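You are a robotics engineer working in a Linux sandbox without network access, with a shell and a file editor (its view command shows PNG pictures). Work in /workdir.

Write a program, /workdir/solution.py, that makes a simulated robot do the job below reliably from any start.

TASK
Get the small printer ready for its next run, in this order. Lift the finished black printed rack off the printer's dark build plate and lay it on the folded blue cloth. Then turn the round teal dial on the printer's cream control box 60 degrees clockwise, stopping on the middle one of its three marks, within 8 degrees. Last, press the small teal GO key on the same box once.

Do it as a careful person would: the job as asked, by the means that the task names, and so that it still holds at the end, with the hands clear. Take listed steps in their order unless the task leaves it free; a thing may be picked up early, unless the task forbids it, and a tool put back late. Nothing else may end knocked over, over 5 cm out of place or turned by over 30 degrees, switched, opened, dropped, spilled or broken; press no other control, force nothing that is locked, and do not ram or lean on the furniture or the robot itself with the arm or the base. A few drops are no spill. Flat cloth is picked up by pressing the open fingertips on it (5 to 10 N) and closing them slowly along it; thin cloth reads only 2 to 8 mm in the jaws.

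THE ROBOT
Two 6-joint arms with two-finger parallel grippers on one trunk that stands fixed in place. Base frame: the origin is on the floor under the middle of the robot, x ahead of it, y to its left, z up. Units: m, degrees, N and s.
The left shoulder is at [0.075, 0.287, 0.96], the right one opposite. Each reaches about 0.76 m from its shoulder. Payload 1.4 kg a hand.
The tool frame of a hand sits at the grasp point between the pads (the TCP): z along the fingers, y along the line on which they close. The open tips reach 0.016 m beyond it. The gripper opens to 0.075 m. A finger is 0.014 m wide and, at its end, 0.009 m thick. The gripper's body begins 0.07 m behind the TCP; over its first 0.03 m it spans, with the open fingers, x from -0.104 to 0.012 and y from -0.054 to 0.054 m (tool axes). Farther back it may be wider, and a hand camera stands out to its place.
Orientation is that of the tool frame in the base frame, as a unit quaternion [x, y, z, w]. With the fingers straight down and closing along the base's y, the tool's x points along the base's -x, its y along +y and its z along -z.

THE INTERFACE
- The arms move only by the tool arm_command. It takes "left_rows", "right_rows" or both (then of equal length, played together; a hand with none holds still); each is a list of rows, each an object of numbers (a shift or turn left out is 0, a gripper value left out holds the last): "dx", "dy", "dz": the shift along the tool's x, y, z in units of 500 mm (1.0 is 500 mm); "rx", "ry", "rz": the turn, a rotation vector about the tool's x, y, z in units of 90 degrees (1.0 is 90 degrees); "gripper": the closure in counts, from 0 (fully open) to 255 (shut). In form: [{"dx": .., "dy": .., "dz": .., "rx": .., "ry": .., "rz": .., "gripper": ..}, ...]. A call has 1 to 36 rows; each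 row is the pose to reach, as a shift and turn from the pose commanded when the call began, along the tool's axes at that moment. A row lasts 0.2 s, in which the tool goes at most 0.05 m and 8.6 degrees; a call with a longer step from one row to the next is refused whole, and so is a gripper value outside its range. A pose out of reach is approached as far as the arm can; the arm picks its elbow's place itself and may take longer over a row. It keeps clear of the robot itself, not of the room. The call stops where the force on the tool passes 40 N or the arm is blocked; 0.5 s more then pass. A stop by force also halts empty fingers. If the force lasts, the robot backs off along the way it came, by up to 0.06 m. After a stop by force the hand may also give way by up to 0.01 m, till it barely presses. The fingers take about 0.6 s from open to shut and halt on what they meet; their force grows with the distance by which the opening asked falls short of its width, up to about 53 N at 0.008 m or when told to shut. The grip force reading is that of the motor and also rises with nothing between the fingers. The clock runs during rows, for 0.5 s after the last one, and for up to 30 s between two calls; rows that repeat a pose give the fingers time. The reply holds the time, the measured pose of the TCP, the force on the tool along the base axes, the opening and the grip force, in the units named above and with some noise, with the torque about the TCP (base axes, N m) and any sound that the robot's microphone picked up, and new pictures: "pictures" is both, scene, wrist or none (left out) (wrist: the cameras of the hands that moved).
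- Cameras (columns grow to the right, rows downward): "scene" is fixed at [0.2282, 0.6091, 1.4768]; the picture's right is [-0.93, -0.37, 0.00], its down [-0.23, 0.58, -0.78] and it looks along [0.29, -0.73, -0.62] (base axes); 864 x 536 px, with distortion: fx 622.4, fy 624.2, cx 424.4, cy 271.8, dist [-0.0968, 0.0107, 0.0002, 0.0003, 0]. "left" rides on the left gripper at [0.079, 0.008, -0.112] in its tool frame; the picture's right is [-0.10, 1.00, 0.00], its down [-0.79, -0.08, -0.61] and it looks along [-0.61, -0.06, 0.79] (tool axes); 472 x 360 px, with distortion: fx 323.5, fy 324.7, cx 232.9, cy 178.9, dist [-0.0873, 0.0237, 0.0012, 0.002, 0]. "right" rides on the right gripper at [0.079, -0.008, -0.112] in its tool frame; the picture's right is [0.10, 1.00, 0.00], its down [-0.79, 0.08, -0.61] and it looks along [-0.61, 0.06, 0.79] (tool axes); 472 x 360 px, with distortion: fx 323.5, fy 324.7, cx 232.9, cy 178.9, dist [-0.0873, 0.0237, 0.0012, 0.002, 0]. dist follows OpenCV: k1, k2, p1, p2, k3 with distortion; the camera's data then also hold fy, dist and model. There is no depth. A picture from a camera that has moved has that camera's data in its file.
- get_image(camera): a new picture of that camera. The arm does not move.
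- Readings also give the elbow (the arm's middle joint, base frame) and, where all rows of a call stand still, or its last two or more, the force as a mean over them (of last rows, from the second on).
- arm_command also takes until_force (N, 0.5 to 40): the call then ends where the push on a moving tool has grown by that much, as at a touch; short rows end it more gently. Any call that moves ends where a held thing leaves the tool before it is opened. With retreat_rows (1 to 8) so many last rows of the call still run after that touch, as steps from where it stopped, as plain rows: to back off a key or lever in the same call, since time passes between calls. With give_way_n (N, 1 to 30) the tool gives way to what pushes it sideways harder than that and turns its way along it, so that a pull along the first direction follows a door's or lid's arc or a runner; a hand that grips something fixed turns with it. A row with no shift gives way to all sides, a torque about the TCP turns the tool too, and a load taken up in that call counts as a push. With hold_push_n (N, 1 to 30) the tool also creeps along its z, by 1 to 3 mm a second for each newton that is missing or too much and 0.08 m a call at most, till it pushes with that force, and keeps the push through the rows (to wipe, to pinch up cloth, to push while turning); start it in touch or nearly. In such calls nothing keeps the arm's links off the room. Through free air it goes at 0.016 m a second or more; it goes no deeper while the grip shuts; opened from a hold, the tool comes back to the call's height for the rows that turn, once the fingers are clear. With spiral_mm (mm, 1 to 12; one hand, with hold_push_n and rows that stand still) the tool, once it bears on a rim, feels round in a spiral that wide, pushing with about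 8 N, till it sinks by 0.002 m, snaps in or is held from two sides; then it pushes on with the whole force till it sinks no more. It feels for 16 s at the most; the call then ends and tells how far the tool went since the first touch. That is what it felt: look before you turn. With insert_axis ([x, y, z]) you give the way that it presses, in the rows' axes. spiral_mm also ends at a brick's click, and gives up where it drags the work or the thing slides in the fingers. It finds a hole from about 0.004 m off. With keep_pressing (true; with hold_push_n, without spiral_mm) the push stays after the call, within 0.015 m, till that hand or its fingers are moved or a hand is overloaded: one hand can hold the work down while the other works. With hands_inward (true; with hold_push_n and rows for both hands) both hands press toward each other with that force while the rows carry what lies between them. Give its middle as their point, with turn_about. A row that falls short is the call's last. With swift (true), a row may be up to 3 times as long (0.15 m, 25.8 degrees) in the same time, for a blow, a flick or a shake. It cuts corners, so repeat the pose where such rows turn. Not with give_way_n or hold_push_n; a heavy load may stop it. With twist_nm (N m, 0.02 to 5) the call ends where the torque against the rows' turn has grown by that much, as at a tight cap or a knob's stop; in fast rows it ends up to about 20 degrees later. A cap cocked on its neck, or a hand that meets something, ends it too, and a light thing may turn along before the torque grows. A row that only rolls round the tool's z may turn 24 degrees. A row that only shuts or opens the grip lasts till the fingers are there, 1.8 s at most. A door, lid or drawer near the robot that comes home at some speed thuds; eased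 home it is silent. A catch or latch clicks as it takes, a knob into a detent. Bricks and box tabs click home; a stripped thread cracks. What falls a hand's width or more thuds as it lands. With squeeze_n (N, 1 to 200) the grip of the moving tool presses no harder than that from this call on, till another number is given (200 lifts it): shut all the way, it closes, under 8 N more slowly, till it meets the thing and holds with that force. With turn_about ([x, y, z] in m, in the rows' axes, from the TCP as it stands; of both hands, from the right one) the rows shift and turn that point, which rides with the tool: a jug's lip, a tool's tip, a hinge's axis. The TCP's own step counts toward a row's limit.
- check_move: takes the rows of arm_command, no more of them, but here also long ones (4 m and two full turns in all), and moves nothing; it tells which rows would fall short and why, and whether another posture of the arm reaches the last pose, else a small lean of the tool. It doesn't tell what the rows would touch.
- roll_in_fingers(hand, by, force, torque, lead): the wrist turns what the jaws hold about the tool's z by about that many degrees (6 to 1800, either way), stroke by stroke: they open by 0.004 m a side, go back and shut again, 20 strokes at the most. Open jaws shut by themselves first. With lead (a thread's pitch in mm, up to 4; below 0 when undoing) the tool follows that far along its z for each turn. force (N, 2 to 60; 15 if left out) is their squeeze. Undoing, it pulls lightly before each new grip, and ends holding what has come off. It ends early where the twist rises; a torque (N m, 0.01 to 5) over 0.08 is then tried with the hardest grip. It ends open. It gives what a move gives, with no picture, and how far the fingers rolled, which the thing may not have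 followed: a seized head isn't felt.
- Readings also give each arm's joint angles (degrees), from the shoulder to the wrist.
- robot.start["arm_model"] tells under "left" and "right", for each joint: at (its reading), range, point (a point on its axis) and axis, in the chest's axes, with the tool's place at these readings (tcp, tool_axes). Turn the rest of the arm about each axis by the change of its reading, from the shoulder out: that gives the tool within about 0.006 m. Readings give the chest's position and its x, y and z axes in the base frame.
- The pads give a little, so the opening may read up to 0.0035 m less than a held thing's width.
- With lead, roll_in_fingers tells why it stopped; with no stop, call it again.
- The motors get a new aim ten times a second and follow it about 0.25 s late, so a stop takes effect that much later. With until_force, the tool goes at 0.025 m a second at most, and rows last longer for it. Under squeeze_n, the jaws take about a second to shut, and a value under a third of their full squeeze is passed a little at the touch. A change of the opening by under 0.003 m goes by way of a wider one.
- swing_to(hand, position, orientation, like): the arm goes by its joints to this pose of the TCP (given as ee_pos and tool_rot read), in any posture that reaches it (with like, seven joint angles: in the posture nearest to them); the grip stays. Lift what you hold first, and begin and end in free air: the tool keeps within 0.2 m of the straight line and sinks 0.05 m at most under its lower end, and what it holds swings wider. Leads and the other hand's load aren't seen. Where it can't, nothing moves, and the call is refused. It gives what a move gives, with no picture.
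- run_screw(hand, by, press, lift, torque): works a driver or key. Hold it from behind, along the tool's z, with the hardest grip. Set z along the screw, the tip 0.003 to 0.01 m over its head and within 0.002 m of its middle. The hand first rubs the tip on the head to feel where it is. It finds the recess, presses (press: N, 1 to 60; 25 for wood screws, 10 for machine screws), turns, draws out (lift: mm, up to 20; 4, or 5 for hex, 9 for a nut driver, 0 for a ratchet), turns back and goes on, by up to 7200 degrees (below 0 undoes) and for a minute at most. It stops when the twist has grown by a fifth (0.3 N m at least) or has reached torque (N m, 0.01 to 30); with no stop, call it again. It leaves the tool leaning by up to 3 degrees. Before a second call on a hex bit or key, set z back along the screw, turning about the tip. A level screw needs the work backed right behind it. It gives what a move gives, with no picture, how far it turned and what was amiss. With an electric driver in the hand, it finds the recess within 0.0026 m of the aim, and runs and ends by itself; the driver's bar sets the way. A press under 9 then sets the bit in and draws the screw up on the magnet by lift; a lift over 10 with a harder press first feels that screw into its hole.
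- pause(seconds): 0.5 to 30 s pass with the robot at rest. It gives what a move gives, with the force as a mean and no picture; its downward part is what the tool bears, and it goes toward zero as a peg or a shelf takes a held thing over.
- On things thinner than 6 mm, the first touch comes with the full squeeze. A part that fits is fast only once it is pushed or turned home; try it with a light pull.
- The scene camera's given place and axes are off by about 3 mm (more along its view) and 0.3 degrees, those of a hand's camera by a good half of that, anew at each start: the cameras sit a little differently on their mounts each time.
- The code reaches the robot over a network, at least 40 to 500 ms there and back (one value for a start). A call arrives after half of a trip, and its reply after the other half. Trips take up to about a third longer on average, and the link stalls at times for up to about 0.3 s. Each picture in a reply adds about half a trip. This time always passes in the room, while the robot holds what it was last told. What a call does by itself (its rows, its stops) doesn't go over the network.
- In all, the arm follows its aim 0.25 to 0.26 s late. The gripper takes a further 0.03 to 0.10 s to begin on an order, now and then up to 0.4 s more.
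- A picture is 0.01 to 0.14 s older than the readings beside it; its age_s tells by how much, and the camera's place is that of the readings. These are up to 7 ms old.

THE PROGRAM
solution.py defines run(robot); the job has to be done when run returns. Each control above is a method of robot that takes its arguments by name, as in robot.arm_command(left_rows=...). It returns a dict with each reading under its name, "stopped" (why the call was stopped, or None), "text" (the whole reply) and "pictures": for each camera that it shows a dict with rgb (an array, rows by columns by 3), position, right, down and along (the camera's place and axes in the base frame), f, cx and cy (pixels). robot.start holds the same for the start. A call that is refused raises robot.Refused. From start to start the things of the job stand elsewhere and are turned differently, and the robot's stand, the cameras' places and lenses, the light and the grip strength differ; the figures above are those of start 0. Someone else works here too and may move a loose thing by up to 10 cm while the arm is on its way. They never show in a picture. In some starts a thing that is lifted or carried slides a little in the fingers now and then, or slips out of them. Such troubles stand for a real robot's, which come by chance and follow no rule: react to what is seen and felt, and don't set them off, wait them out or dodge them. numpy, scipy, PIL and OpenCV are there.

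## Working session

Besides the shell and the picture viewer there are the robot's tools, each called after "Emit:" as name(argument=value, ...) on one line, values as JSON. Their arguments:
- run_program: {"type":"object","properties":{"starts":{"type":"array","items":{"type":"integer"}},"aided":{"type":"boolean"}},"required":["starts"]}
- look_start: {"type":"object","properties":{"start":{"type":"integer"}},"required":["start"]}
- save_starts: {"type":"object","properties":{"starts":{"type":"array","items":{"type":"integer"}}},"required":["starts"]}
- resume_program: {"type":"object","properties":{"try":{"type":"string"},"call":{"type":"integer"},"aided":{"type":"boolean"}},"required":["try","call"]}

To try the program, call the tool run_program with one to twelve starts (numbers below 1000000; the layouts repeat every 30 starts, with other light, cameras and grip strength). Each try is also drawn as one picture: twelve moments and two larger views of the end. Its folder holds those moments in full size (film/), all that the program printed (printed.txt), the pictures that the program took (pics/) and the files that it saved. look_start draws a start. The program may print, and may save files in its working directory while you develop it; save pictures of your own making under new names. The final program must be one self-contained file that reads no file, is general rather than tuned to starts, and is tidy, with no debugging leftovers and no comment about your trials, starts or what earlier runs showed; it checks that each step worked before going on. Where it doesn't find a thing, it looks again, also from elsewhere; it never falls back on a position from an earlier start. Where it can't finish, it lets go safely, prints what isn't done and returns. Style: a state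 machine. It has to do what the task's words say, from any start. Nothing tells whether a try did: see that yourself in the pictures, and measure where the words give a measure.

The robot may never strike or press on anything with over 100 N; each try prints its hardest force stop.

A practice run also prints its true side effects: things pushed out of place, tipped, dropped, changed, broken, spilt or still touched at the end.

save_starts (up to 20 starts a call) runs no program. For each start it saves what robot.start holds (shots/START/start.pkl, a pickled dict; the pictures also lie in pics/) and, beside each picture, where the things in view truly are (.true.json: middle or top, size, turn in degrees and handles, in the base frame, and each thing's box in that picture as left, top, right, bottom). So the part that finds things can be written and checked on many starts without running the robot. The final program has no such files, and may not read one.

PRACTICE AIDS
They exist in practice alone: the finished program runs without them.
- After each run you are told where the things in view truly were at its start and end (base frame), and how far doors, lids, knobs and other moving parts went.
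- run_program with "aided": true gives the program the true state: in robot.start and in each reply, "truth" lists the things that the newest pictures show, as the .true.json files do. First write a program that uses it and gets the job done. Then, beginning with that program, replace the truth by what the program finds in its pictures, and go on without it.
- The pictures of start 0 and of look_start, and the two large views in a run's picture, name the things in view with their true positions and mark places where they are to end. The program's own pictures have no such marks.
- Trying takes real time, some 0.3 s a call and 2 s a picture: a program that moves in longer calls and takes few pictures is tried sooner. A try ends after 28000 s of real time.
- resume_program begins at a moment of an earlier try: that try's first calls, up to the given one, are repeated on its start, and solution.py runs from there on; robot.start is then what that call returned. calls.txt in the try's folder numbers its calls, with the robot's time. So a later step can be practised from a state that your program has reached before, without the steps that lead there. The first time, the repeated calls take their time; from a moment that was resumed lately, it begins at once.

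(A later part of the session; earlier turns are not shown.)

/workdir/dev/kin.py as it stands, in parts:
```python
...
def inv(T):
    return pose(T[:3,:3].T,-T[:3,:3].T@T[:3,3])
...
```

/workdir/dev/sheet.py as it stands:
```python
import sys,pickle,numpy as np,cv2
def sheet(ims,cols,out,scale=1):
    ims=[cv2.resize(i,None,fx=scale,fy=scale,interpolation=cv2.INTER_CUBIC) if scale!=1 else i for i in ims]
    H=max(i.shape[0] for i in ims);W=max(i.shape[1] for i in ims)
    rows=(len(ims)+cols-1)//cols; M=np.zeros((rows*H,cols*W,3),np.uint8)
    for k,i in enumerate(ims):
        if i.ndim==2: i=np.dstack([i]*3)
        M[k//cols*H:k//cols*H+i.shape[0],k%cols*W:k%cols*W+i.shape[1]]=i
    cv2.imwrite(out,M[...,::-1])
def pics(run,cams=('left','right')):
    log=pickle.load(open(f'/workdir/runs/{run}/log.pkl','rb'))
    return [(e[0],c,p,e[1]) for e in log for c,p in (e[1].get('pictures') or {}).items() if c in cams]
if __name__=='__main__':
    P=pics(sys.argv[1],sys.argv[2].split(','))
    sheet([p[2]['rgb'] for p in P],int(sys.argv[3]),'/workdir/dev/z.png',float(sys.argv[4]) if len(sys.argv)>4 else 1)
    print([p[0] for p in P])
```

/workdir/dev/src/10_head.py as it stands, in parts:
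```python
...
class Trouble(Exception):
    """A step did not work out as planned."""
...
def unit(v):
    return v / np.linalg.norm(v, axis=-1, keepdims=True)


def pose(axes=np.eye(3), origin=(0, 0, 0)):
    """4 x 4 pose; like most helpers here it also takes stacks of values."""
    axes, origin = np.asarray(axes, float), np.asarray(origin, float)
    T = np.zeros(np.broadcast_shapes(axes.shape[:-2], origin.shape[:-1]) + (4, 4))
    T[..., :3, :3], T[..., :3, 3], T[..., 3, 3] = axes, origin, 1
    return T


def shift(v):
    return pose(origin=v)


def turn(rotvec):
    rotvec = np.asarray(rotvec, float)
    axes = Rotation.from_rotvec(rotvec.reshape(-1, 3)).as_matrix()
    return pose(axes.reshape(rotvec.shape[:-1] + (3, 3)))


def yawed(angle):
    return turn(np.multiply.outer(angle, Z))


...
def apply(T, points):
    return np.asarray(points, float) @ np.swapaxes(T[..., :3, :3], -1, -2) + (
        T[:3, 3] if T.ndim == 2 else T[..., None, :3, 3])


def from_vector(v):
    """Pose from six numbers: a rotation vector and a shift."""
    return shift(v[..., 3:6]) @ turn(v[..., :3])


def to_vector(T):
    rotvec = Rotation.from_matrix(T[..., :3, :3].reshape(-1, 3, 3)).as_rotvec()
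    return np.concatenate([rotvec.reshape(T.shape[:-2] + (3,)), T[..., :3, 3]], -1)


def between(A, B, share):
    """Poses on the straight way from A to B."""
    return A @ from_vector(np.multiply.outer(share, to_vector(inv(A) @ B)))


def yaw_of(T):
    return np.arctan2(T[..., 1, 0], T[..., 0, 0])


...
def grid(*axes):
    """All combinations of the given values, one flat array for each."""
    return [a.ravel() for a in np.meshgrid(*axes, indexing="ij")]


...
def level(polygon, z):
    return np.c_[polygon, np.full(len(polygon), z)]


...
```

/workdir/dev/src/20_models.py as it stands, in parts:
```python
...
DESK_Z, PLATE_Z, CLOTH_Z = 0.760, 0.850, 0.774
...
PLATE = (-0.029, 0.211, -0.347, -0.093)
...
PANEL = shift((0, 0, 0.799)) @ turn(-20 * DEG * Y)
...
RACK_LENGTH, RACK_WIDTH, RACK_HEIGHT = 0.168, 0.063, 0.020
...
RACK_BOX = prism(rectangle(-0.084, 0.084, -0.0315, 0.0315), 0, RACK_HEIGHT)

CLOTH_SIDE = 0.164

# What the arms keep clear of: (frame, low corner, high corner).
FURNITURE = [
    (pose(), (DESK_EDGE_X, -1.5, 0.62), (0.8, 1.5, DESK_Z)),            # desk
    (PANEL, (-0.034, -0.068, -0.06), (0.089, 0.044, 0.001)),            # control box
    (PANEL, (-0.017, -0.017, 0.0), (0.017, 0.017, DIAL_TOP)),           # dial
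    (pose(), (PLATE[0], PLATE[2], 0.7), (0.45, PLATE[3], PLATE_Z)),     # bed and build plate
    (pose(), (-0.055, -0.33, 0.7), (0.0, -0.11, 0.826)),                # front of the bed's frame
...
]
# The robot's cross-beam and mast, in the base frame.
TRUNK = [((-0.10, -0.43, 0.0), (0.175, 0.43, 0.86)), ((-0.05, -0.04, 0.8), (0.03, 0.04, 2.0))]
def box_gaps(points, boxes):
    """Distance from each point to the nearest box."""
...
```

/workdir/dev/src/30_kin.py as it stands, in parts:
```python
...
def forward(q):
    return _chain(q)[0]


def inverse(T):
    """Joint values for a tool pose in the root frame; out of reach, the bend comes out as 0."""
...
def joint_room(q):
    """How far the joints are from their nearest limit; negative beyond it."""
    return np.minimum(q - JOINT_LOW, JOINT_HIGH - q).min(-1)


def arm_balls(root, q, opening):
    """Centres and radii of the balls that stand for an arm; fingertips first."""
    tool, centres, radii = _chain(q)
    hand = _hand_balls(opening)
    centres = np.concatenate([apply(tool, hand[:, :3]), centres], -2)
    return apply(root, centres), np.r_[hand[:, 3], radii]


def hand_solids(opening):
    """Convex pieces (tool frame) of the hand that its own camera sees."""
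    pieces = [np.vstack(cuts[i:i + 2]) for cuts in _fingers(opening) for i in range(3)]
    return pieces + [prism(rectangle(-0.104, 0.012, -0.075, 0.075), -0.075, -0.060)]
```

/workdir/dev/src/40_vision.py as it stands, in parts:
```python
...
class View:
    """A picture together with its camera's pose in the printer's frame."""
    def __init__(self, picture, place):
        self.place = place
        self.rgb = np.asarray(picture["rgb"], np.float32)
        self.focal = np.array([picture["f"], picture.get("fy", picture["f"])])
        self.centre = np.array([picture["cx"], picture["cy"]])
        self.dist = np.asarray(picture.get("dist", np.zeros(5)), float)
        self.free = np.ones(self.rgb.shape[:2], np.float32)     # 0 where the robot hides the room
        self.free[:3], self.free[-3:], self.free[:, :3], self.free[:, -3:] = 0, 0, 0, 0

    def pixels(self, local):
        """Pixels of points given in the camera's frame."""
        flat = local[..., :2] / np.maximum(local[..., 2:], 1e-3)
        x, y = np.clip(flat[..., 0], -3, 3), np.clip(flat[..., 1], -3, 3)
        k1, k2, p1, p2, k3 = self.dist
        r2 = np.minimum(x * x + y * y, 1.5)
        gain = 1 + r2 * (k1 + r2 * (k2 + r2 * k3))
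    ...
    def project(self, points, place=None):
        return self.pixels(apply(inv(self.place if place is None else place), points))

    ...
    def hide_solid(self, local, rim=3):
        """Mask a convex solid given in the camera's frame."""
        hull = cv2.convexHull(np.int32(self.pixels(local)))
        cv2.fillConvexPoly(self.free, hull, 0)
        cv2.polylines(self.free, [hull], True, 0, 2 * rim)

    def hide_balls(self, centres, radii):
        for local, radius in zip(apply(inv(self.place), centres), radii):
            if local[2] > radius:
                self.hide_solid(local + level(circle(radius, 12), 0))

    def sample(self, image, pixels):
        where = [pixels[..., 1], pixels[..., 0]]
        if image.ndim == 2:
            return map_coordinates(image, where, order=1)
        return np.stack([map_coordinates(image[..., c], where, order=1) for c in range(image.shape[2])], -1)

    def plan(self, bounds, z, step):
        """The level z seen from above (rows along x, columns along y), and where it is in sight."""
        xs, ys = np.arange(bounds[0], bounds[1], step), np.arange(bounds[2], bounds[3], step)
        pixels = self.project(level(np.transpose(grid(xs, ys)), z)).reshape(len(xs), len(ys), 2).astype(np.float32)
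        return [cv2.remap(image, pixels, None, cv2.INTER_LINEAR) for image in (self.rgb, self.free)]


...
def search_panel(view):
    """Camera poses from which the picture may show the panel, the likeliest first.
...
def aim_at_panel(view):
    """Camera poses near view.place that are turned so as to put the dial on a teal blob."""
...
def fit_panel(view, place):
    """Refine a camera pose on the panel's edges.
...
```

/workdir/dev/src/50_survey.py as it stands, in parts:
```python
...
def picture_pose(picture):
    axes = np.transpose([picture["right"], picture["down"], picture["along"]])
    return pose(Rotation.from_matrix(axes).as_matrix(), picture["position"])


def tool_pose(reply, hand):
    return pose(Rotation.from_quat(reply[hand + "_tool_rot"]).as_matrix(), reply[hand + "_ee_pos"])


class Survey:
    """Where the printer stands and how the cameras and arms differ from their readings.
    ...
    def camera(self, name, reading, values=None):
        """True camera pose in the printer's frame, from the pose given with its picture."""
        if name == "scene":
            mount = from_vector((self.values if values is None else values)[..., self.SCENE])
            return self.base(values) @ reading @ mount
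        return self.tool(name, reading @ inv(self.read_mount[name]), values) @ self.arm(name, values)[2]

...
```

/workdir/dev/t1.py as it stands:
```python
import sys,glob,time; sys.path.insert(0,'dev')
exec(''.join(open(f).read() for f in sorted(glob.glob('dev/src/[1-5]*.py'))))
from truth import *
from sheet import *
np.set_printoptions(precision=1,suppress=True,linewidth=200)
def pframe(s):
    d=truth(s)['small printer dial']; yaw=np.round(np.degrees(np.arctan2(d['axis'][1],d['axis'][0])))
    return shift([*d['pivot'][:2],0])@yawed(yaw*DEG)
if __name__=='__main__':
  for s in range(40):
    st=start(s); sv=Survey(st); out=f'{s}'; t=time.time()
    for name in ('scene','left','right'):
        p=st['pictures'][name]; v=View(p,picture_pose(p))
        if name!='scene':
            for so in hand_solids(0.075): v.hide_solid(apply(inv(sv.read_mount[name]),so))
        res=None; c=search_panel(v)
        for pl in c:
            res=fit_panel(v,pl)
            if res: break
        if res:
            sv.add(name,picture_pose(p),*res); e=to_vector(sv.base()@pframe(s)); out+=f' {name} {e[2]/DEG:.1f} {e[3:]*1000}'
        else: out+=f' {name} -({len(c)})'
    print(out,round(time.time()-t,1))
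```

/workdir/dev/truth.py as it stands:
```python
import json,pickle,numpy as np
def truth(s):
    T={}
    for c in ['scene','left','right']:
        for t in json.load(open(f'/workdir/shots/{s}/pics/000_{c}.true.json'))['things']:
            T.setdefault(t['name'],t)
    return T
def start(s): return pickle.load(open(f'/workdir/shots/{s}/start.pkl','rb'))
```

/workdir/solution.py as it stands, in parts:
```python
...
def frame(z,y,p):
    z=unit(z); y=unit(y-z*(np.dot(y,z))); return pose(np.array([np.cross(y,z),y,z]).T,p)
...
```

View /workdir/dev/z.png

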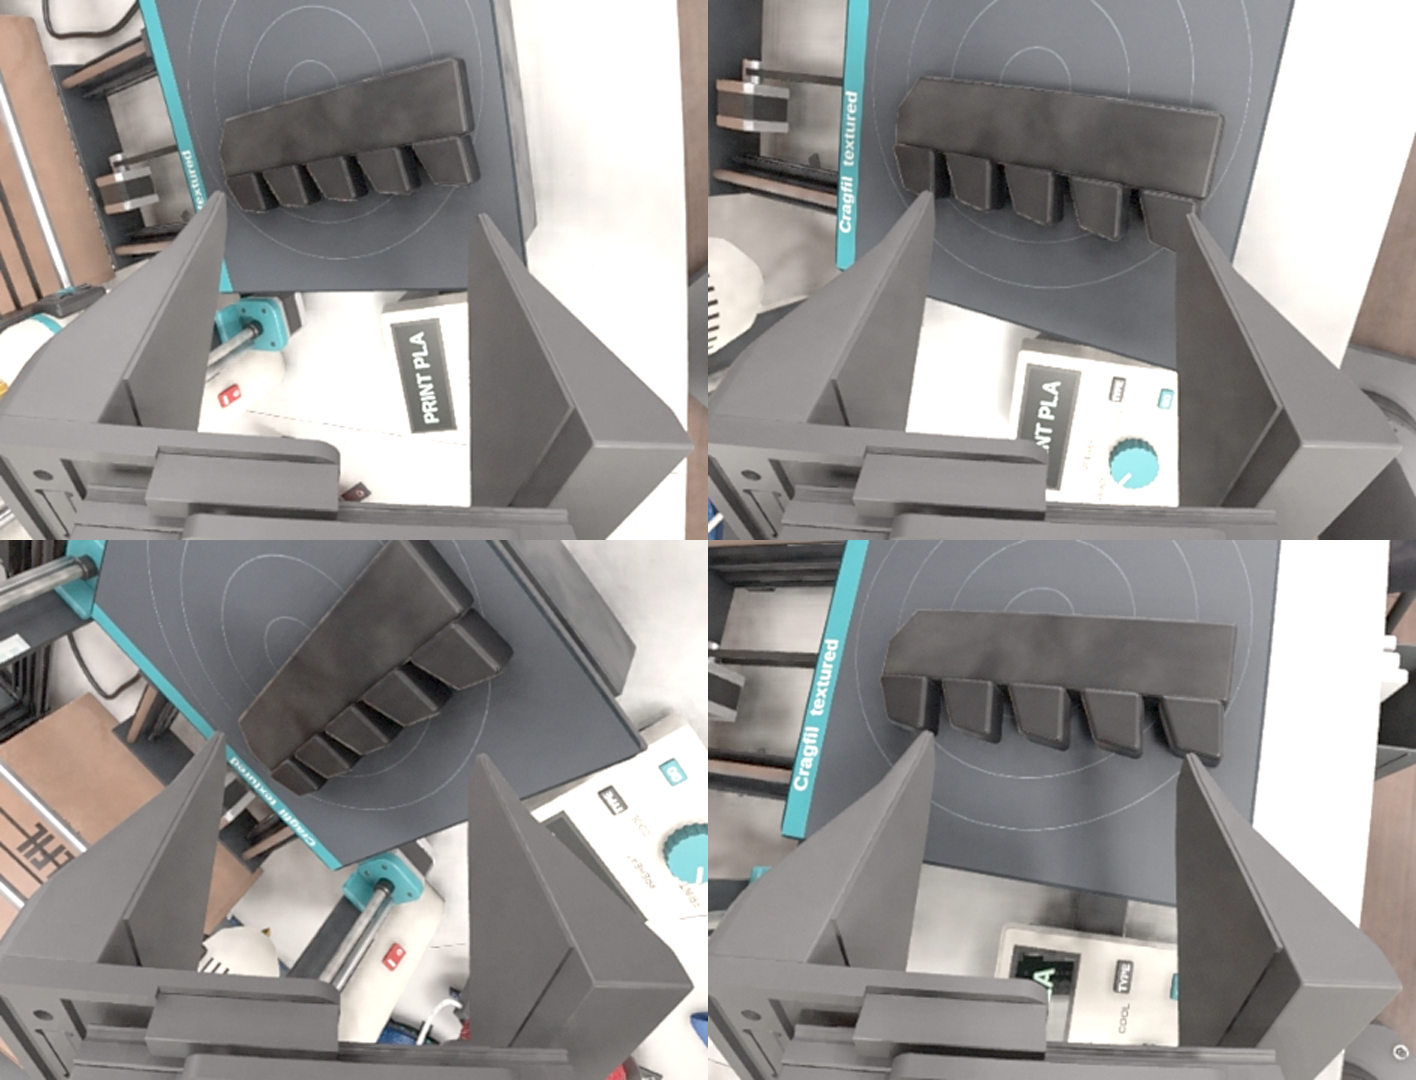

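```bash
cd /workdir; cat > dev/src/45_things.py <<'E'
# ---------------------------------------------------------------- the rack and the cloth

def edge_field(rgb, free, blur):
    """Edges of brightness and colour as (cos, sin) of twice their normal's angle, whatever their contrast."""
    logs = np.log(rgb + 10)
    field = 0
    for channel in (logs.mean(-1), 2 * (logs[..., 2] - logs[..., 0])):
        down, right = np.gradient(cv2.GaussianBlur(channel, (0, 0), blur) * blur)
        field = field + (right + 1j * down) ** 2
    field = field / np.sqrt((abs(field) + 1e-9) * (cv2.GaussianBlur(abs(field), (0, 0), 2.5 * blur) + 0.02 ** 2))
    inside = cv2.erode(np.float32(free > 0.99), np.ones((5, 5)))
    return np.float32(np.dstack([field.real, field.imag]) * inside[..., None])


def _along(starts, ends, spacing=0.003):
    """Points spread over straight edges, each with its stretch of the edge as a vector."""
    points, stretches = [], []
    for start, end in zip(starts, ends):
        count = int(np.ceil(np.linalg.norm(end - start) / spacing))
        points += [start + (end - start) * (k + 0.5) / count for k in range(count)]
        stretches += [(end - start) / count] * count
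    return np.array(points), np.array(stretches)


_TOPS = np.vstack(RACK_FACES), np.vstack([np.roll(face, -1, 0) for face in RACK_FACES])
_FEET = [corners * (1, 1, 0) for corners in _TOPS]
RACK_TOP_EDGES = _along(*_TOPS, 0.001)
RACK_EDGES = _along(np.vstack([_TOPS[0], _FEET[0], _FEET[0]]), np.vstack([_TOPS[1], _FEET[1], _TOPS[0]]))


def _hidden_by_rack(points, eye):
    """Which of these points the rack hides from the eye (all in the rack's frame)."""
    hidden = np.zeros(len(points), bool)
    for face in RACK_FACES:
        normals = np.vstack([unit(np.cross(np.roll(face, -1, 0) - face, Z)), Z, -Z])
        limits = np.r_[(normals[:-2] * face).sum(1), face[0, 2], 0] - 0.0003
        rate = (eye - points) @ normals.T + 1e-12
        crossing = (limits - points @ normals.T) / rate
        hidden |= np.where(rate < 0, crossing, 0).max(1).clip(0) < np.where(rate > 0, crossing, 1).min(1)
    return hidden


def rack_match(view, racks, blur=1.0):
    """How well the picture's edges bear out each of some close rack poses, and the share in sight."""
    middle = racks[len(racks) // 2]
    shown = ~_hidden_by_rack(RACK_EDGES[0], apply(inv(middle), view.place[:3, 3]))
    points, stretches = RACK_EDGES[0][shown], RACK_EDGES[1][shown]
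    pixels = view.project(apply(middle, points))
    runs = (view.project(apply(middle, points + stretches)) - pixels) @ (1, 1j)
    normals = -runs ** 2 / (abs(runs) + 1e-9) / abs(runs).sum()
    field = view.sample(view.edges(blur), view.project(apply(racks, points)))
    return field[..., 0] @ normals.real + field[..., 1] @ normals.imag, view.sample(view.free, pixels) @ abs(normals)


def refine_rack(views, rack):
    """Shift and turn a lying rack to fit the pictures; returns its pose and how well it fits."""
    steps = np.arange(-2, 3)
    for size in (0.003, 0.002, 0.001, 0.0005):
        dx, dy, dyaw = grid(steps * size, steps * size, steps * size / 0.08)
        racks = rack @ shift(np.c_[dx, dy, 0 * dx]) @ yawed(dyaw)
        fits = []
        for view in views:
            scale = view.focal[0] / np.linalg.norm(view.place[:3, 3] - rack[:3, 3])
            fits.append(rack_match(view, racks, max(1, round(0.6 * size * scale))))
        total = sum(fit for fit, _ in fits)
        rack = racks[total.argmax()]
    return rack, total.max() / max(sum(share for _, share in fits), 0.6)


def search_rack(views, bounds, z, upturned=False, step=0.002):
    """Poses in which the rack may lie on the level z, the likeliest first."""
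    margin = 0.092
    area = np.add(bounds, (-margin, margin, -margin, margin))
    field = 0
    for view in views:
        rgb, free = view.plan(area, z + 0.017, step / 2)
        field = field + edge_field(rgb, free, 2.0)[::2, ::2]
    lying = shift(RACK_HEIGHT * Z) @ turn(np.pi * X) if upturned else pose()
    size = round(margin / step)
    found = []
    for yaw in np.arange(0, 360, 3) * DEG:
        rack = yawed(yaw) @ lying
        cells = np.int32(np.round(apply(rack, RACK_TOP_EDGES[0]) / step)) + size
        normals = -unit(RACK_TOP_EDGES[1] @ rack[:2, :3].T) @ (1j, 1)
        pattern = np.zeros((2 * size + 1, 2 * size + 1, 2), np.float32)
        np.add.at(pattern, (cells[:, 0], cells[:, 1]), -np.c_[(normals ** 2).real, (normals ** 2).imag])
        scores = cv2.matchTemplate(field, pattern, cv2.TM_CCORR)
        row, column = np.unravel_index(scores.argmax(), scores.shape)
        found.append((scores.max(), shift((bounds[0] + row * step, bounds[2] + column * step, z)) @ rack))
    best = []
    for _, rack in sorted(found, key=lambda f: -f[0]):
        if len(best) < 4 and all(np.abs(apply(rack, RACK_BOX) - apply(other, RACK_BOX)).max() > 0.015 for other in best):
            best.append(rack)
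    return best


E
python - <<'E'
import re
p='/workdir/dev/src/40_vision.py'; s=open(p).read()
s=s.replace('''        self.free[:3], self.free[-3:], self.free[:, :3], self.free[:, -3:] = 0, 0, 0, 0
''','''        self.free[:3], self.free[-3:], self.free[:, :3], self.free[:, -3:] = 0, 0, 0, 0
        self._edges = {}

    def edges(self, blur):
        if blur not in self._edges:
            self._edges[blur] = edge_field(self.rgb, self.free, blur)
        return self._edges[blur]
''')
open(p,'w').write(s)
E
cat > dev/t2.py <<'E'
import sys; sys.path.insert(0,'dev')
from t1 import *
import pickle
cams=pickle.load(open('dev/scams.pkl','rb'))
def true_rack(s):
    t=truth(s)['printed tool rack']; return inv(pframe(s))@shift(np.array(t['centre'])-0.01*Z)@yawed(t['yaw']*DEG)
if __name__=='__main__':
  for s in range(40):
    p,C=cams[s]; v=View(p,C); t=time.time()
    c=search_rack([v],PLATE,PLATE_Z); res=[refine_rack([v],r) for r in c]; k=int(np.argmax([r[1] for r in res]))
    e=to_vector(inv(true_rack(s))@res[k][0])
    print(s,k,[round(float(r[1]),2) for r in res],round(e[2]/DEG,1),e[3:]*1000,round(time.time()-t,1))
E
python dev/t2.py
```

```text
0 0 [0.66, 0.29, 0.56, 0.17] 0.4 [-0.6  2.1  0. ] 1.6
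1 0 [0.8, 0.15, 0.37, 0.26] -0.4 [1.  0.9 0. ] 1.7
2 0 [0.9, 0.31, 0.29, 0.27] 0.4 [0.4 0.6 0. ] 1.6
3 0 [0.65, 0.29, 0.36, 0.24] 0.7 [-0.1 -0.3  0. ] 1.3
4 2 [0.29, 0.37, 0.6, 0.2] 0.0 [ 0.5 -2.   0. ] 1.9
5 0 [0.85, 0.39, 0.3, 0.3] 0.2 [-0.9  0.3  0. ] 1.9
6 2 [0.69, 0.4, 0.69, 0.26] -0.3 [0.1 3.2 0. ] 1.5
7 3 [0.35, 0.36, 0.15, 0.52] -0.2 [0.7 0.5 0. ] 1.9
8 0 [0.89, 0.37, 0.3, 0.41] 0.1 [-0.7 -0.3  0. ] 1.6
9 0 [0.94, 0.31, 0.3, 0.29] 0.0 [-0.1 -1.8  0. ] 1.7
10 0 [0.8, 0.42, 0.36, 0.41] -0.0 [ 0.5 -2.6  0. ] 1.4
11 2 [0.35, 0.59, 0.62, 0.26] 0.0 [ 2.1 -0.1  0. ] 1.3
12 1 [0.39, 0.79, 0.38, 0.36] -0.4 [0.4 2.1 0. ] 1.3
13 0 [0.93, 0.32, 0.22, 0.93] 0.6 [1.2 0.6 0. ] 1.3
14 0 [0.95, 0.34, 0.34, 0.14] 0.4 [-0.8 -0.6  0. ] 1.5
15 0 [0.93, 0.37, 0.17, 0.18] 0.0 [-0.1  0.2  0. ] 1.5
16 0 [0.94, 0.34, 0.47, 0.33] -0.7 [0.4 0.1 0. ] 1.5
17 0 [0.69, 0.32, 0.21, 0.29] -0.4 [-0.4  1.8  0. ] 1.5
18 0 [0.77, 0.18, 0.22, 0.34] -0.4 [ 0.4 -0.8  0. ] 1.6
19 0 [0.74, 0.34, 0.21, 0.31] -1.1 [-1.2 -0.6  0. ] 1.4
20 0 [0.79, 0.21, 0.36, 0.3] -0.4 [0.6 1.4 0. ] 1.5
21 0 [0.82, 0.69, 0.28, 0.3] 0.7 [-0.1 -0.8  0. ] 1.6
22 0 [0.77, 0.33, 0.24, 0.28] 0.0 [-1.1 -1.8  0. ] 1.3
23 0 [0.9, 0.42, 0.19, 0.29] 0.0 [-0.6  0.6  0. ] 1.4
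24 0 [0.82, 0.7, 0.24, 0.29] -0.0 [0.2 0.8 0. ] 1.4
25 0 [0.78, 0.42, 0.32, 0.34] 0.4 [-1.6 -0.2  0. ] 1.3
26 0 [0.86, 0.37, 0.32, 0.38] -0.3 [-0.1 -0.   0. ] 1.2
27 0 [0.75, 0.38, 0.43, 0.27] 0.0 [0.9 1.6 0. ] 1.2
28 2 [0.32, 0.34, 0.43, 0.12] 1.6 [68.6 -1.   0. ] 1.2
29 0 [0.66, 0.35, 0.14, 0.23] 0.0 [ 0.9 -0.8  0. ] 1.5
30 0 [0.93, 0.33, 0.38, 0.18] -0.4 [-0.1  0.6  0. ] 1.3
31 1 [0.39, 0.68, 0.38, 0.52] -0.4 [ 0.6 -3.1  0. ] 1.5
32 0 [0.8, 0.32, 0.39, 0.33] 0.0 [-0.6 -1.9  0. ] 1.6
33 0 [0.7, 0.21, 0.4, 0.37] -0.4 [-1.1 -0.3  0. ] 1.6
34 0 [0.76, 0.43, 0.37, 0.43] 0.0 [-1.1 -2.9  0. ] 1.6
35 0 [0.7, 0.4, 0.19, 0.42] -0.3 [ 0.  -1.5  0. ] 1.5
36 3 [0.74, 0.37, 0.41, 0.74] -1.0 [-0.2  0.2  0. ] 1.5
37 0 [0.88, 0.38, 0.22, 0.23] 0.0 [0.4 0.6 0. ] 1.4
38 1 [0.47, 0.83, 0.52, 0.34] 0.4 [-0.2 -1.5  0. ] 1.5
39 2 [0.3, 0.43, 0.55, 0.23] 179.6 [-9.9 59.4  0. ] 1.5
```

```bash
cd /workdir; cat > dev/v2.py <<'E'
import sys; sys.path.insert(0,'dev')
from t2 import *
gam=lambda im: np.clip(((im/255.)**0.6)*330,0,255).astype(np.uint8)
ims=[]
for s in (28,39,4,7,11,31):
    p,C=cams[s]; v=View(p,C); c=v.project(apply(true_rack(s),[[0,0,0.01]]))[0].astype(int)
    im=cv2.getRectSubPix(gam(p['rgb']),(220,180),(float(c[0]),float(c[1]+15))); ims.append(im)
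    print(s,refine_rack([v],true_rack(s))[1])
sheet(ims,3,'dev/z.png',2)
E
python dev/v2.py
```

```text
28 0.45614075927072667
39 0.649382461925492
4 0.6019661594966637
7 0.5262524445642621
11 0.6257663091630685
31 0.681021146303072
```

View /workdir/dev/z.png

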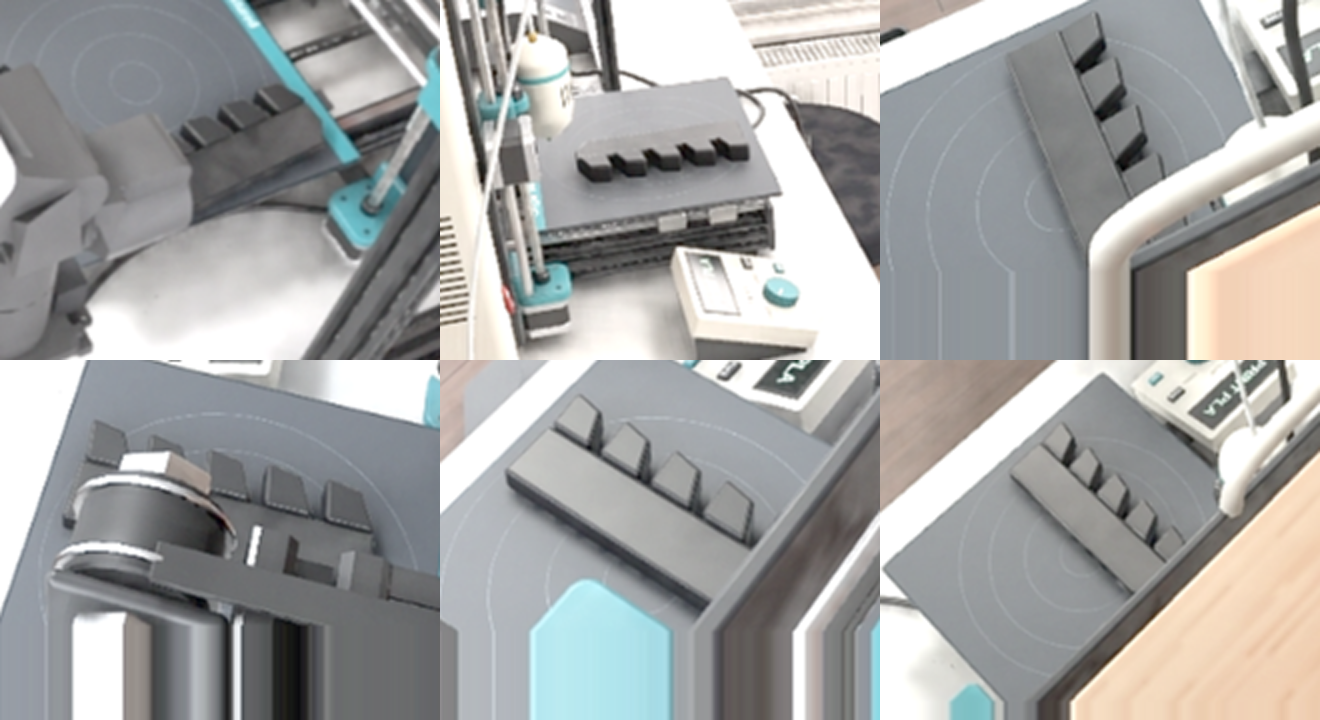

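```bash
cd /workdir; cat > dev/src/60_arm.py <<'E'
# ---------------------------------------------------------------- moving

class Arm:
    """One arm: where it is, where it has room, and its motions. Poses are true ones, in the printer's frame."""
    ROW_SHIFT, ROW_TURN = 0.04, 7 * DEG
    MOST_TRIM = np.r_[[4 * DEG] * 3, 0.018, 0.018, 0.022]

    def __init__(self, cell, hand):
        self.cell, self.hand = cell, hand
        self.order = tool_pose(cell.reply, hand)    # the commanded pose, as the motors would read it
        self.trim = np.zeros(6)                     # what the order adds to the aim, as the soft joints lag
        self.load = None                            # the held rack, in the tool's frame

    # Where it is.

    def joints(self, reply=None):
        reading = tool_pose(reply or self.cell.reply, self.hand)
        return inverse(inv(self.cell.survey.read_root[self.hand]) @ reading) + self.cell.survey.arm(self.hand)[1]

    def tool(self):
        return self.cell.survey.tool(self.hand, tool_pose(self.cell.reply, self.hand))

    def opening(self, reply=None):
        return (reply or self.cell.reply)[self.hand + "_opening"]

    def balls(self, reply=None):
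        return arm_balls(self.cell.survey.arm(self.hand)[0], self.joints(reply), self.opening(reply))

    # Where it has room.

    def solve(self, tools):
        """Joint values for these tool poses, and how far each is from the joints' limits."""
        root, offsets, _ = self.cell.survey.arm(self.hand)
        q = inverse(inv(root) @ tools)
        return q, np.where(q[..., 2] > 0, joint_room(q - offsets), -1)

    def place_of(self, q):
        return self.cell.survey.arm(self.hand)[0] @ forward(q)

    def clearance(self, q, opening=None, tips=True, partner=True):
        """Distance of the arm and its load from the room and from the other arm."""
        centres, radii = arm_balls(self.cell.survey.arm(self.hand)[0], q, self.opening() if opening is None else opening)
        if not tips:
            centres, radii = centres[..., FINGERTIP_BALLS:, :], radii[FINGERTIP_BALLS:]
        elif self.load is not None:
            centres = np.concatenate([centres, apply(self.place_of(q) @ self.load, RACK_BALLS)], -2)
            radii = np.r_[radii, np.full(len(RACK_BALLS), RACK_HEIGHT / 2)]
        gaps = box_gaps(centres, self.cell.obstacles(loose=tips))
        if partner:
            for centre, radius in zip(*self.cell.partner(self).balls()):
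                gaps = np.minimum(gaps, np.linalg.norm(centres - centre, axis=-1) - radius - 0.02)
        return (gaps - radii).min(-1)

    def _passable(self, starts, ends, room, near):
        """Whether straight ways in joint space keep that much room, or what there is at the ends of the trip."""
        shares = np.linspace(0, 1, 25)[:, None]
        q = starts[..., None, :] * (1 - shares) + ends[..., None, :] * shares
        wanted = np.min([gap - 0.003 + 0.05 * np.linalg.norm(q - end, axis=-1) for end, gap in near], 0)
        return (self.clearance(q) >= np.minimum(wanted, room)).all(-1)

    def route(self, goal, room):
        """Corners of a free way through joint space, or None."""
        start = self.joints()
        near = [(end, self.clearance(end)) for end in (start, goal)]
        if self._passable(start, goal, room, near):
            return [start, goal]
        random = np.random.default_rng(0)
        vias = start + (goal - start) * random.random((600, 1))
        vias = vias + random.normal(size=(600, 6)) * random.uniform(5, 45, (600, 1)) * DEG
        vias = vias[joint_room(vias) > 6 * DEG]
        vias = vias[self.clearance(vias) > room]
        vias = vias[np.argsort(np.linalg.norm(vias - start, axis=1) + np.linalg.norm(vias - goal, axis=1))]
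        firsts, lasts = [], []
        for batch in np.array_split(vias, len(vias) // 20 + 1):
            out, back = self._passable(start, batch, room, near), self._passable(batch, goal, room, near)
            if (out & back).any():
                return [start, batch[out & back][0], goal]
            firsts, lasts = firsts + list(batch[out]), lasts + list(batch[back])
        for first in firsts[:10] if lasts else []:
            free = self._passable(first, np.array(lasts[:20]), room, near)
            if free.any():
                return [start, first, lasts[free.argmax()], goal]
        return None

    # Its motions.

    def _order_for(self, tools):
        root, offsets, _ = self.cell.survey.arm(self.hand)
        local = inv(root) @ tools
        q = inverse(local)
        return self.cell.survey.read_root[self.hand] @ forward(q - offsets) @ inv(forward(q)) @ local

    def _trimmed(self, orders):
        return pose(turn(self.trim[:3])[:3, :3] @ orders[..., :3, :3], orders[..., :3, 3] + self.trim[3:])

    def send(self, orders, grip=None, **options):
        """One call through these commanded poses; a stop raises Trouble."""
        steps = to_vector(inv(self.order) @ orders) / np.repeat([90 * DEG, 0.5], 3)
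        rows = [dict(zip(("rx", "ry", "rz", "dx", "dy", "dz"), map(float, step))) for step in steps]
        if grip is not None:
            rows = [dict(row, gripper=grip) for row in rows]
        reply = self.cell.reply = self.cell.robot.arm_command(**{self.hand + "_rows": rows}, **options)
        self.order = orders[-1]
        if reply["stopped"]:
            self.order, self.trim = tool_pose(reply, self.hand), np.zeros(6)
            raise Trouble(f"the {self.hand} arm was stopped: {reply['stopped']}")

    def follow(self, tools, pace=1.0):
        """Pass through closely spaced tool poses, starting and stopping softly."""
        orders = self._trimmed(self._order_for(tools))
        lead = to_vector(inv(orders[0]) @ self.order)
        orders = orders @ from_vector(np.linspace(1, 0, len(orders))[:, None] * lead)
        steps = to_vector(inv(orders[:-1]) @ orders[1:])
        cost = np.maximum(np.linalg.norm(steps[:, :3], axis=1) / self.ROW_TURN,
                          np.linalg.norm(steps[:, 3:], axis=1) / self.ROW_SHIFT)
        spent = np.r_[0, np.cumsum(cost + 1e-9)] / pace
        speeds = np.ones(int(spent[-1]) + 3)
        speeds[[1, -2]], speeds[[0, -1]] = 0.7, 0.3
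        marks = np.interp(np.cumsum(speeds) / speeds.sum() * spent[-1], spent, np.arange(len(orders)))
        index = np.minimum(marks.astype(int), len(steps) - 1)
        rows = orders[index] @ from_vector(steps[index] * (marks - index)[:, None])
        for part in np.array_split(rows, len(rows) // 25 + 1):
            self.send(part)

    def travel(self, goal, room=0.035, pace=1.0):
        """Go to these joint values by a free way."""
        corners = self.route(goal, room) or self.route(goal, room / 2)
        if corners is None:
            raise Trouble(f"the {self.hand} arm has no free way")
        self.trim = np.zeros(6)
        q = np.vstack([np.linspace(a, b, 60) for a, b in zip(corners, corners[1:])])
        self.follow(self.place_of(q), pace)

    def glide(self, target, pace=0.4):
        """Go straight to a tool pose."""
        self.follow(between(self.tool(), target, np.linspace(0, 1, 30)), pace)

    def miss(self, target):
        """The turn and the shift, along the base's axes, that still lead to a tool pose."""
        wanted, reading = self._order_for(target), tool_pose(self.cell.reply, self.hand)
        return np.r_[to_vector(wanted @ inv(reading))[:3], wanted[:3, 3] - reading[:3, 3]]

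    def settle(self, target, within=0.0012, tries=6):
        """Add to the order until the tool is at the target; returns the distance that is left."""
        for _ in range(tries):
            miss = self.miss(target)
            if np.linalg.norm(miss[3:]) < within and np.linalg.norm(miss[:3]) < within / 0.1:
                break
            self.trim = np.clip(self.trim + miss, -self.MOST_TRIM, self.MOST_TRIM)
            self.send(between(self.order, self._trimmed(self._order_for(target)), np.array([0.5, 1])))
        return np.linalg.norm(self.miss(target)[3:])

    def grip(self, opening, **options):
        self.send(np.array([self.order] * 2), round(255 * (1 - opening / FULL_OPENING)), **options)


class Cell:
    """The robot, its newest readings and what is known of the room."""

    def __init__(self, robot):
        self.robot, self.reply = robot, robot.start
        self.survey = Survey(robot.start)
        self.arms = {hand: Arm(self, hand) for hand in HANDS}
        self.rack = self.cloth = None       # their poses, while they are known to lie somewhere

    def partner(self, arm):
        return next(other for other in self.arms.values() if other is not arm)

    def obstacles(self, loose=True):
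        base = self.survey.base()
        boxes = [(base, low, high) for low, high in TRUNK] + (FURNITURE if self.survey.sightings else UNSEEN_ROOM)
        if self.cloth is not None:
            boxes.append((self.cloth, (-CLOTH_SIDE / 2, -CLOTH_SIDE / 2, -0.02), (CLOTH_SIDE / 2, CLOTH_SIDE / 2, 0)))
        if loose and self.rack is not None:
            boxes.append((self.rack, RACK_BOX.min(0), RACK_BOX.max(0)))
        return boxes

    def shoot(self, *cameras):
        """New pictures with the arms at rest, each as (camera, picture, readings)."""
        self.reply = self.robot.pause(seconds=0.5)
        return [(name, self.robot.get_image(camera=name)["pictures"][name], self.reply) for name in cameras]

    def view(self, shot):
        name, picture, reply = shot
        view = View(picture, self.survey.camera(name, picture_pose(picture)))
        for hand, arm in self.arms.items():
            if hand == name:
                for solid in hand_solids(arm.opening(reply)):
                    view.hide_solid(apply(inv(self.survey.arm(hand)[2]), solid))
            else:
                centres, radii = arm.balls(reply)
                view.hide_balls(centres, radii + 0.008)
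        return view

    def sight_panel(self, shot):
        """Look for the panel in a picture and take it into the survey."""
        view = self.view(shot)
        for place in aim_at_panel(view) + [view.place] if self.survey.sightings else search_panel(view):
            fit = fit_panel(view, place)
            if fit:
                self.survey.add(shot[0], picture_pose(shot[1]), *fit)
                return True
        return False

    def viewpoints(self, arm, target, near, far, lowest=40 * DEG, room=0.04):
        """Joint values at which the hand's camera has a clear look at the target, above its fingers."""
        random, count = np.random.default_rng(len(self.survey.sightings)), 6000
        down = np.arcsin(random.uniform(np.sin(lowest), 1, count))
        axes = yawed(random.uniform(0, 2 * np.pi, count)) @ turn(np.outer(down + np.pi / 2, Y))
        eyes = target - axes[:, :3, 2] * random.uniform(near, far, (count, 1))
        cameras = shift(eyes) @ axes @ yawed(random.uniform(0, 2 * np.pi, count)) @ turn(-14 * DEG * X)
        q, joints_room = arm.solve(cameras @ inv(self.survey.arm(arm.hand)[2]))
        q, eyes = q[joints_room > 7 * DEG], eyes[joints_room > 7 * DEG]
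        sight_lines = eyes[:, None] + (target - eyes[:, None]) * np.linspace(0, 0.8, 9)[:, None]
        hidden = box_gaps(sight_lines, FURNITURE).min(1, initial=1) < 0.015 if self.survey.sightings else False
        return q[(arm.clearance(q) > room) & ~np.asarray(hidden)]


E
python - <<'E'
p='/workdir/dev/src/20_models.py'; s=open(p).read()
s=s.replace('''
CLOTH_SIDE = 0.164
''','''RACK_BALLS = level(np.transpose(grid(np.linspace(-0.076, 0.076, 6), (-0.024, 0.024))), RACK_HEIGHT / 2)

CLOTH_SIDE = 0.164
''')
s=s.replace('''# The robot's cross-beam''','''# Until the printer is found, the arms stay close to the robot and high up (base frame).
UNSEEN_ROOM = [(pose(), (0.1, -2, 0), (2, 2, 0.90)), (pose(), (0.44, -2, 0), (2, 2, 2))]
# The robot's cross-beam''')
open(p,'w').write(s)
E
cat > dev/rec.py <<'E'


# ---- dev recorder
import pickle as _pickle, time as _time, traceback as _tb
_run = run
class _Rec:
    def __init__(s, robot):
        s.robot = robot; s.start = robot.start; s.Refused = robot.Refused; s.log = [("start", {}, robot.start)]
    def __getattr__(s, name):
        def call(**kw):
            r = getattr(s.robot, name)(**kw)
            s.log.append((name, kw, r))
            return r
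        return call
NOTES = []
def note(tag, **kw):
    NOTES.append((tag, len(_REC.log), kw))
def run(robot):
    global _REC
    _REC = _Rec(robot)
    try:
        _run(_REC)
    except Exception:
        _tb.print_exc()
        print(_tb.format_exc())
    finally:
        _pickle.dump((_REC.log, NOTES), open("log.pkl", "wb"))
E
cat > dev/build.sh <<'E'
cd /workdir; cat dev/src/[1-6]*.py "$@" dev/rec.py > solution.py; python -c "import ast;ast.parse(open('solution.py').read())"
E
cat > dev/x1.py <<'E'
def park(cell, arm):
    side = 1 if arm.hand == 'left' else -1
    T = cell.survey.base() @ shift((0.25, 0.45 * side, 1.01)) @ turn(np.pi * Y)
    q, room = arm.solve(T)
    print('park', arm.hand, room / DEG, arm.clearance(q))
    arm.travel(q)

def run(robot):
    np.set_printoptions(precision=1, suppress=True, linewidth=200)
    cell = Cell(robot)
    ok = cell.sight_panel(("scene", robot.start["pictures"]["scene"], robot.start))
    print('scene', ok)
    if not ok: return
    park(cell, cell.arms['left'])
    arm = cell.arms['right']
    used = []
    for k in range(5):
        q = cell.viewpoints(arm, apply(PANEL, (0.025, -0.012, 0)), 0.2, 0.28)
        if used:
            score = np.min([np.linalg.norm(q - u, axis=1) for u in used], 0)
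        else:
            score = -np.linalg.norm(q - arm.joints(), axis=1)
        g = q[score.argmax()]; used.append(g)
        arm.travel(g)
        shot, = cell.shoot('right')
        before = arm.tool()
        ok = cell.sight_panel(shot)
        note('panel', ok=ok)
        d = to_vector(inv(before) @ arm.tool())
        print(k, len(q), g / DEG, ok, d[:3] / DEG, d[3:] * 1000, cell.reply['time_s'])
    shots = cell.shoot('scene')
    used = []
    for k in range(3):
        target = np.array([0.06, -0.21, 0.865]) if cell.rack is None else cell.rack[:3, 3]
        q = cell.viewpoints(arm, target, 0.22, 0.30)
        score = np.min([np.linalg.norm(q - u, axis=1) for u in used], 0) if used else -np.linalg.norm(q - arm.joints(), axis=1)
        g = q[score.argmax()]; used.append(g)
        arm.travel(g)
        shots += cell.shoot('right')
        views = [cell.view(s) for s in shots]
        res = [refine_rack(views, r) for r in search_rack(views, PLATE, PLATE_Z)]
        cell.rack, sc = max(res, key=lambda r: r[1])
        note('rack', rack=cell.rack)
        print('rack', len(q), [round(float(r[1]), 2) for r in res], cell.rack[:3, 3] * 1000, yaw_of(cell.rack) / DEG)
    T = arm.tool() @ shift((0, 0, 0))
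    for dz in (0.02, -0.02):
        T = shift((0, 0.01, dz)) @ T
        arm.glide(T)
        for i in range(5):
            m = arm.miss(T); print('  miss', m[:3] / DEG, m[3:] * 1000, arm.trim[3:] * 1000)
            arm.settle(T, tries=1)
    note('end', values=cell.survey.values, rough=cell.survey.rough)
E
sh dev/build.sh dev/x1.py
```

```text
(no output)
```

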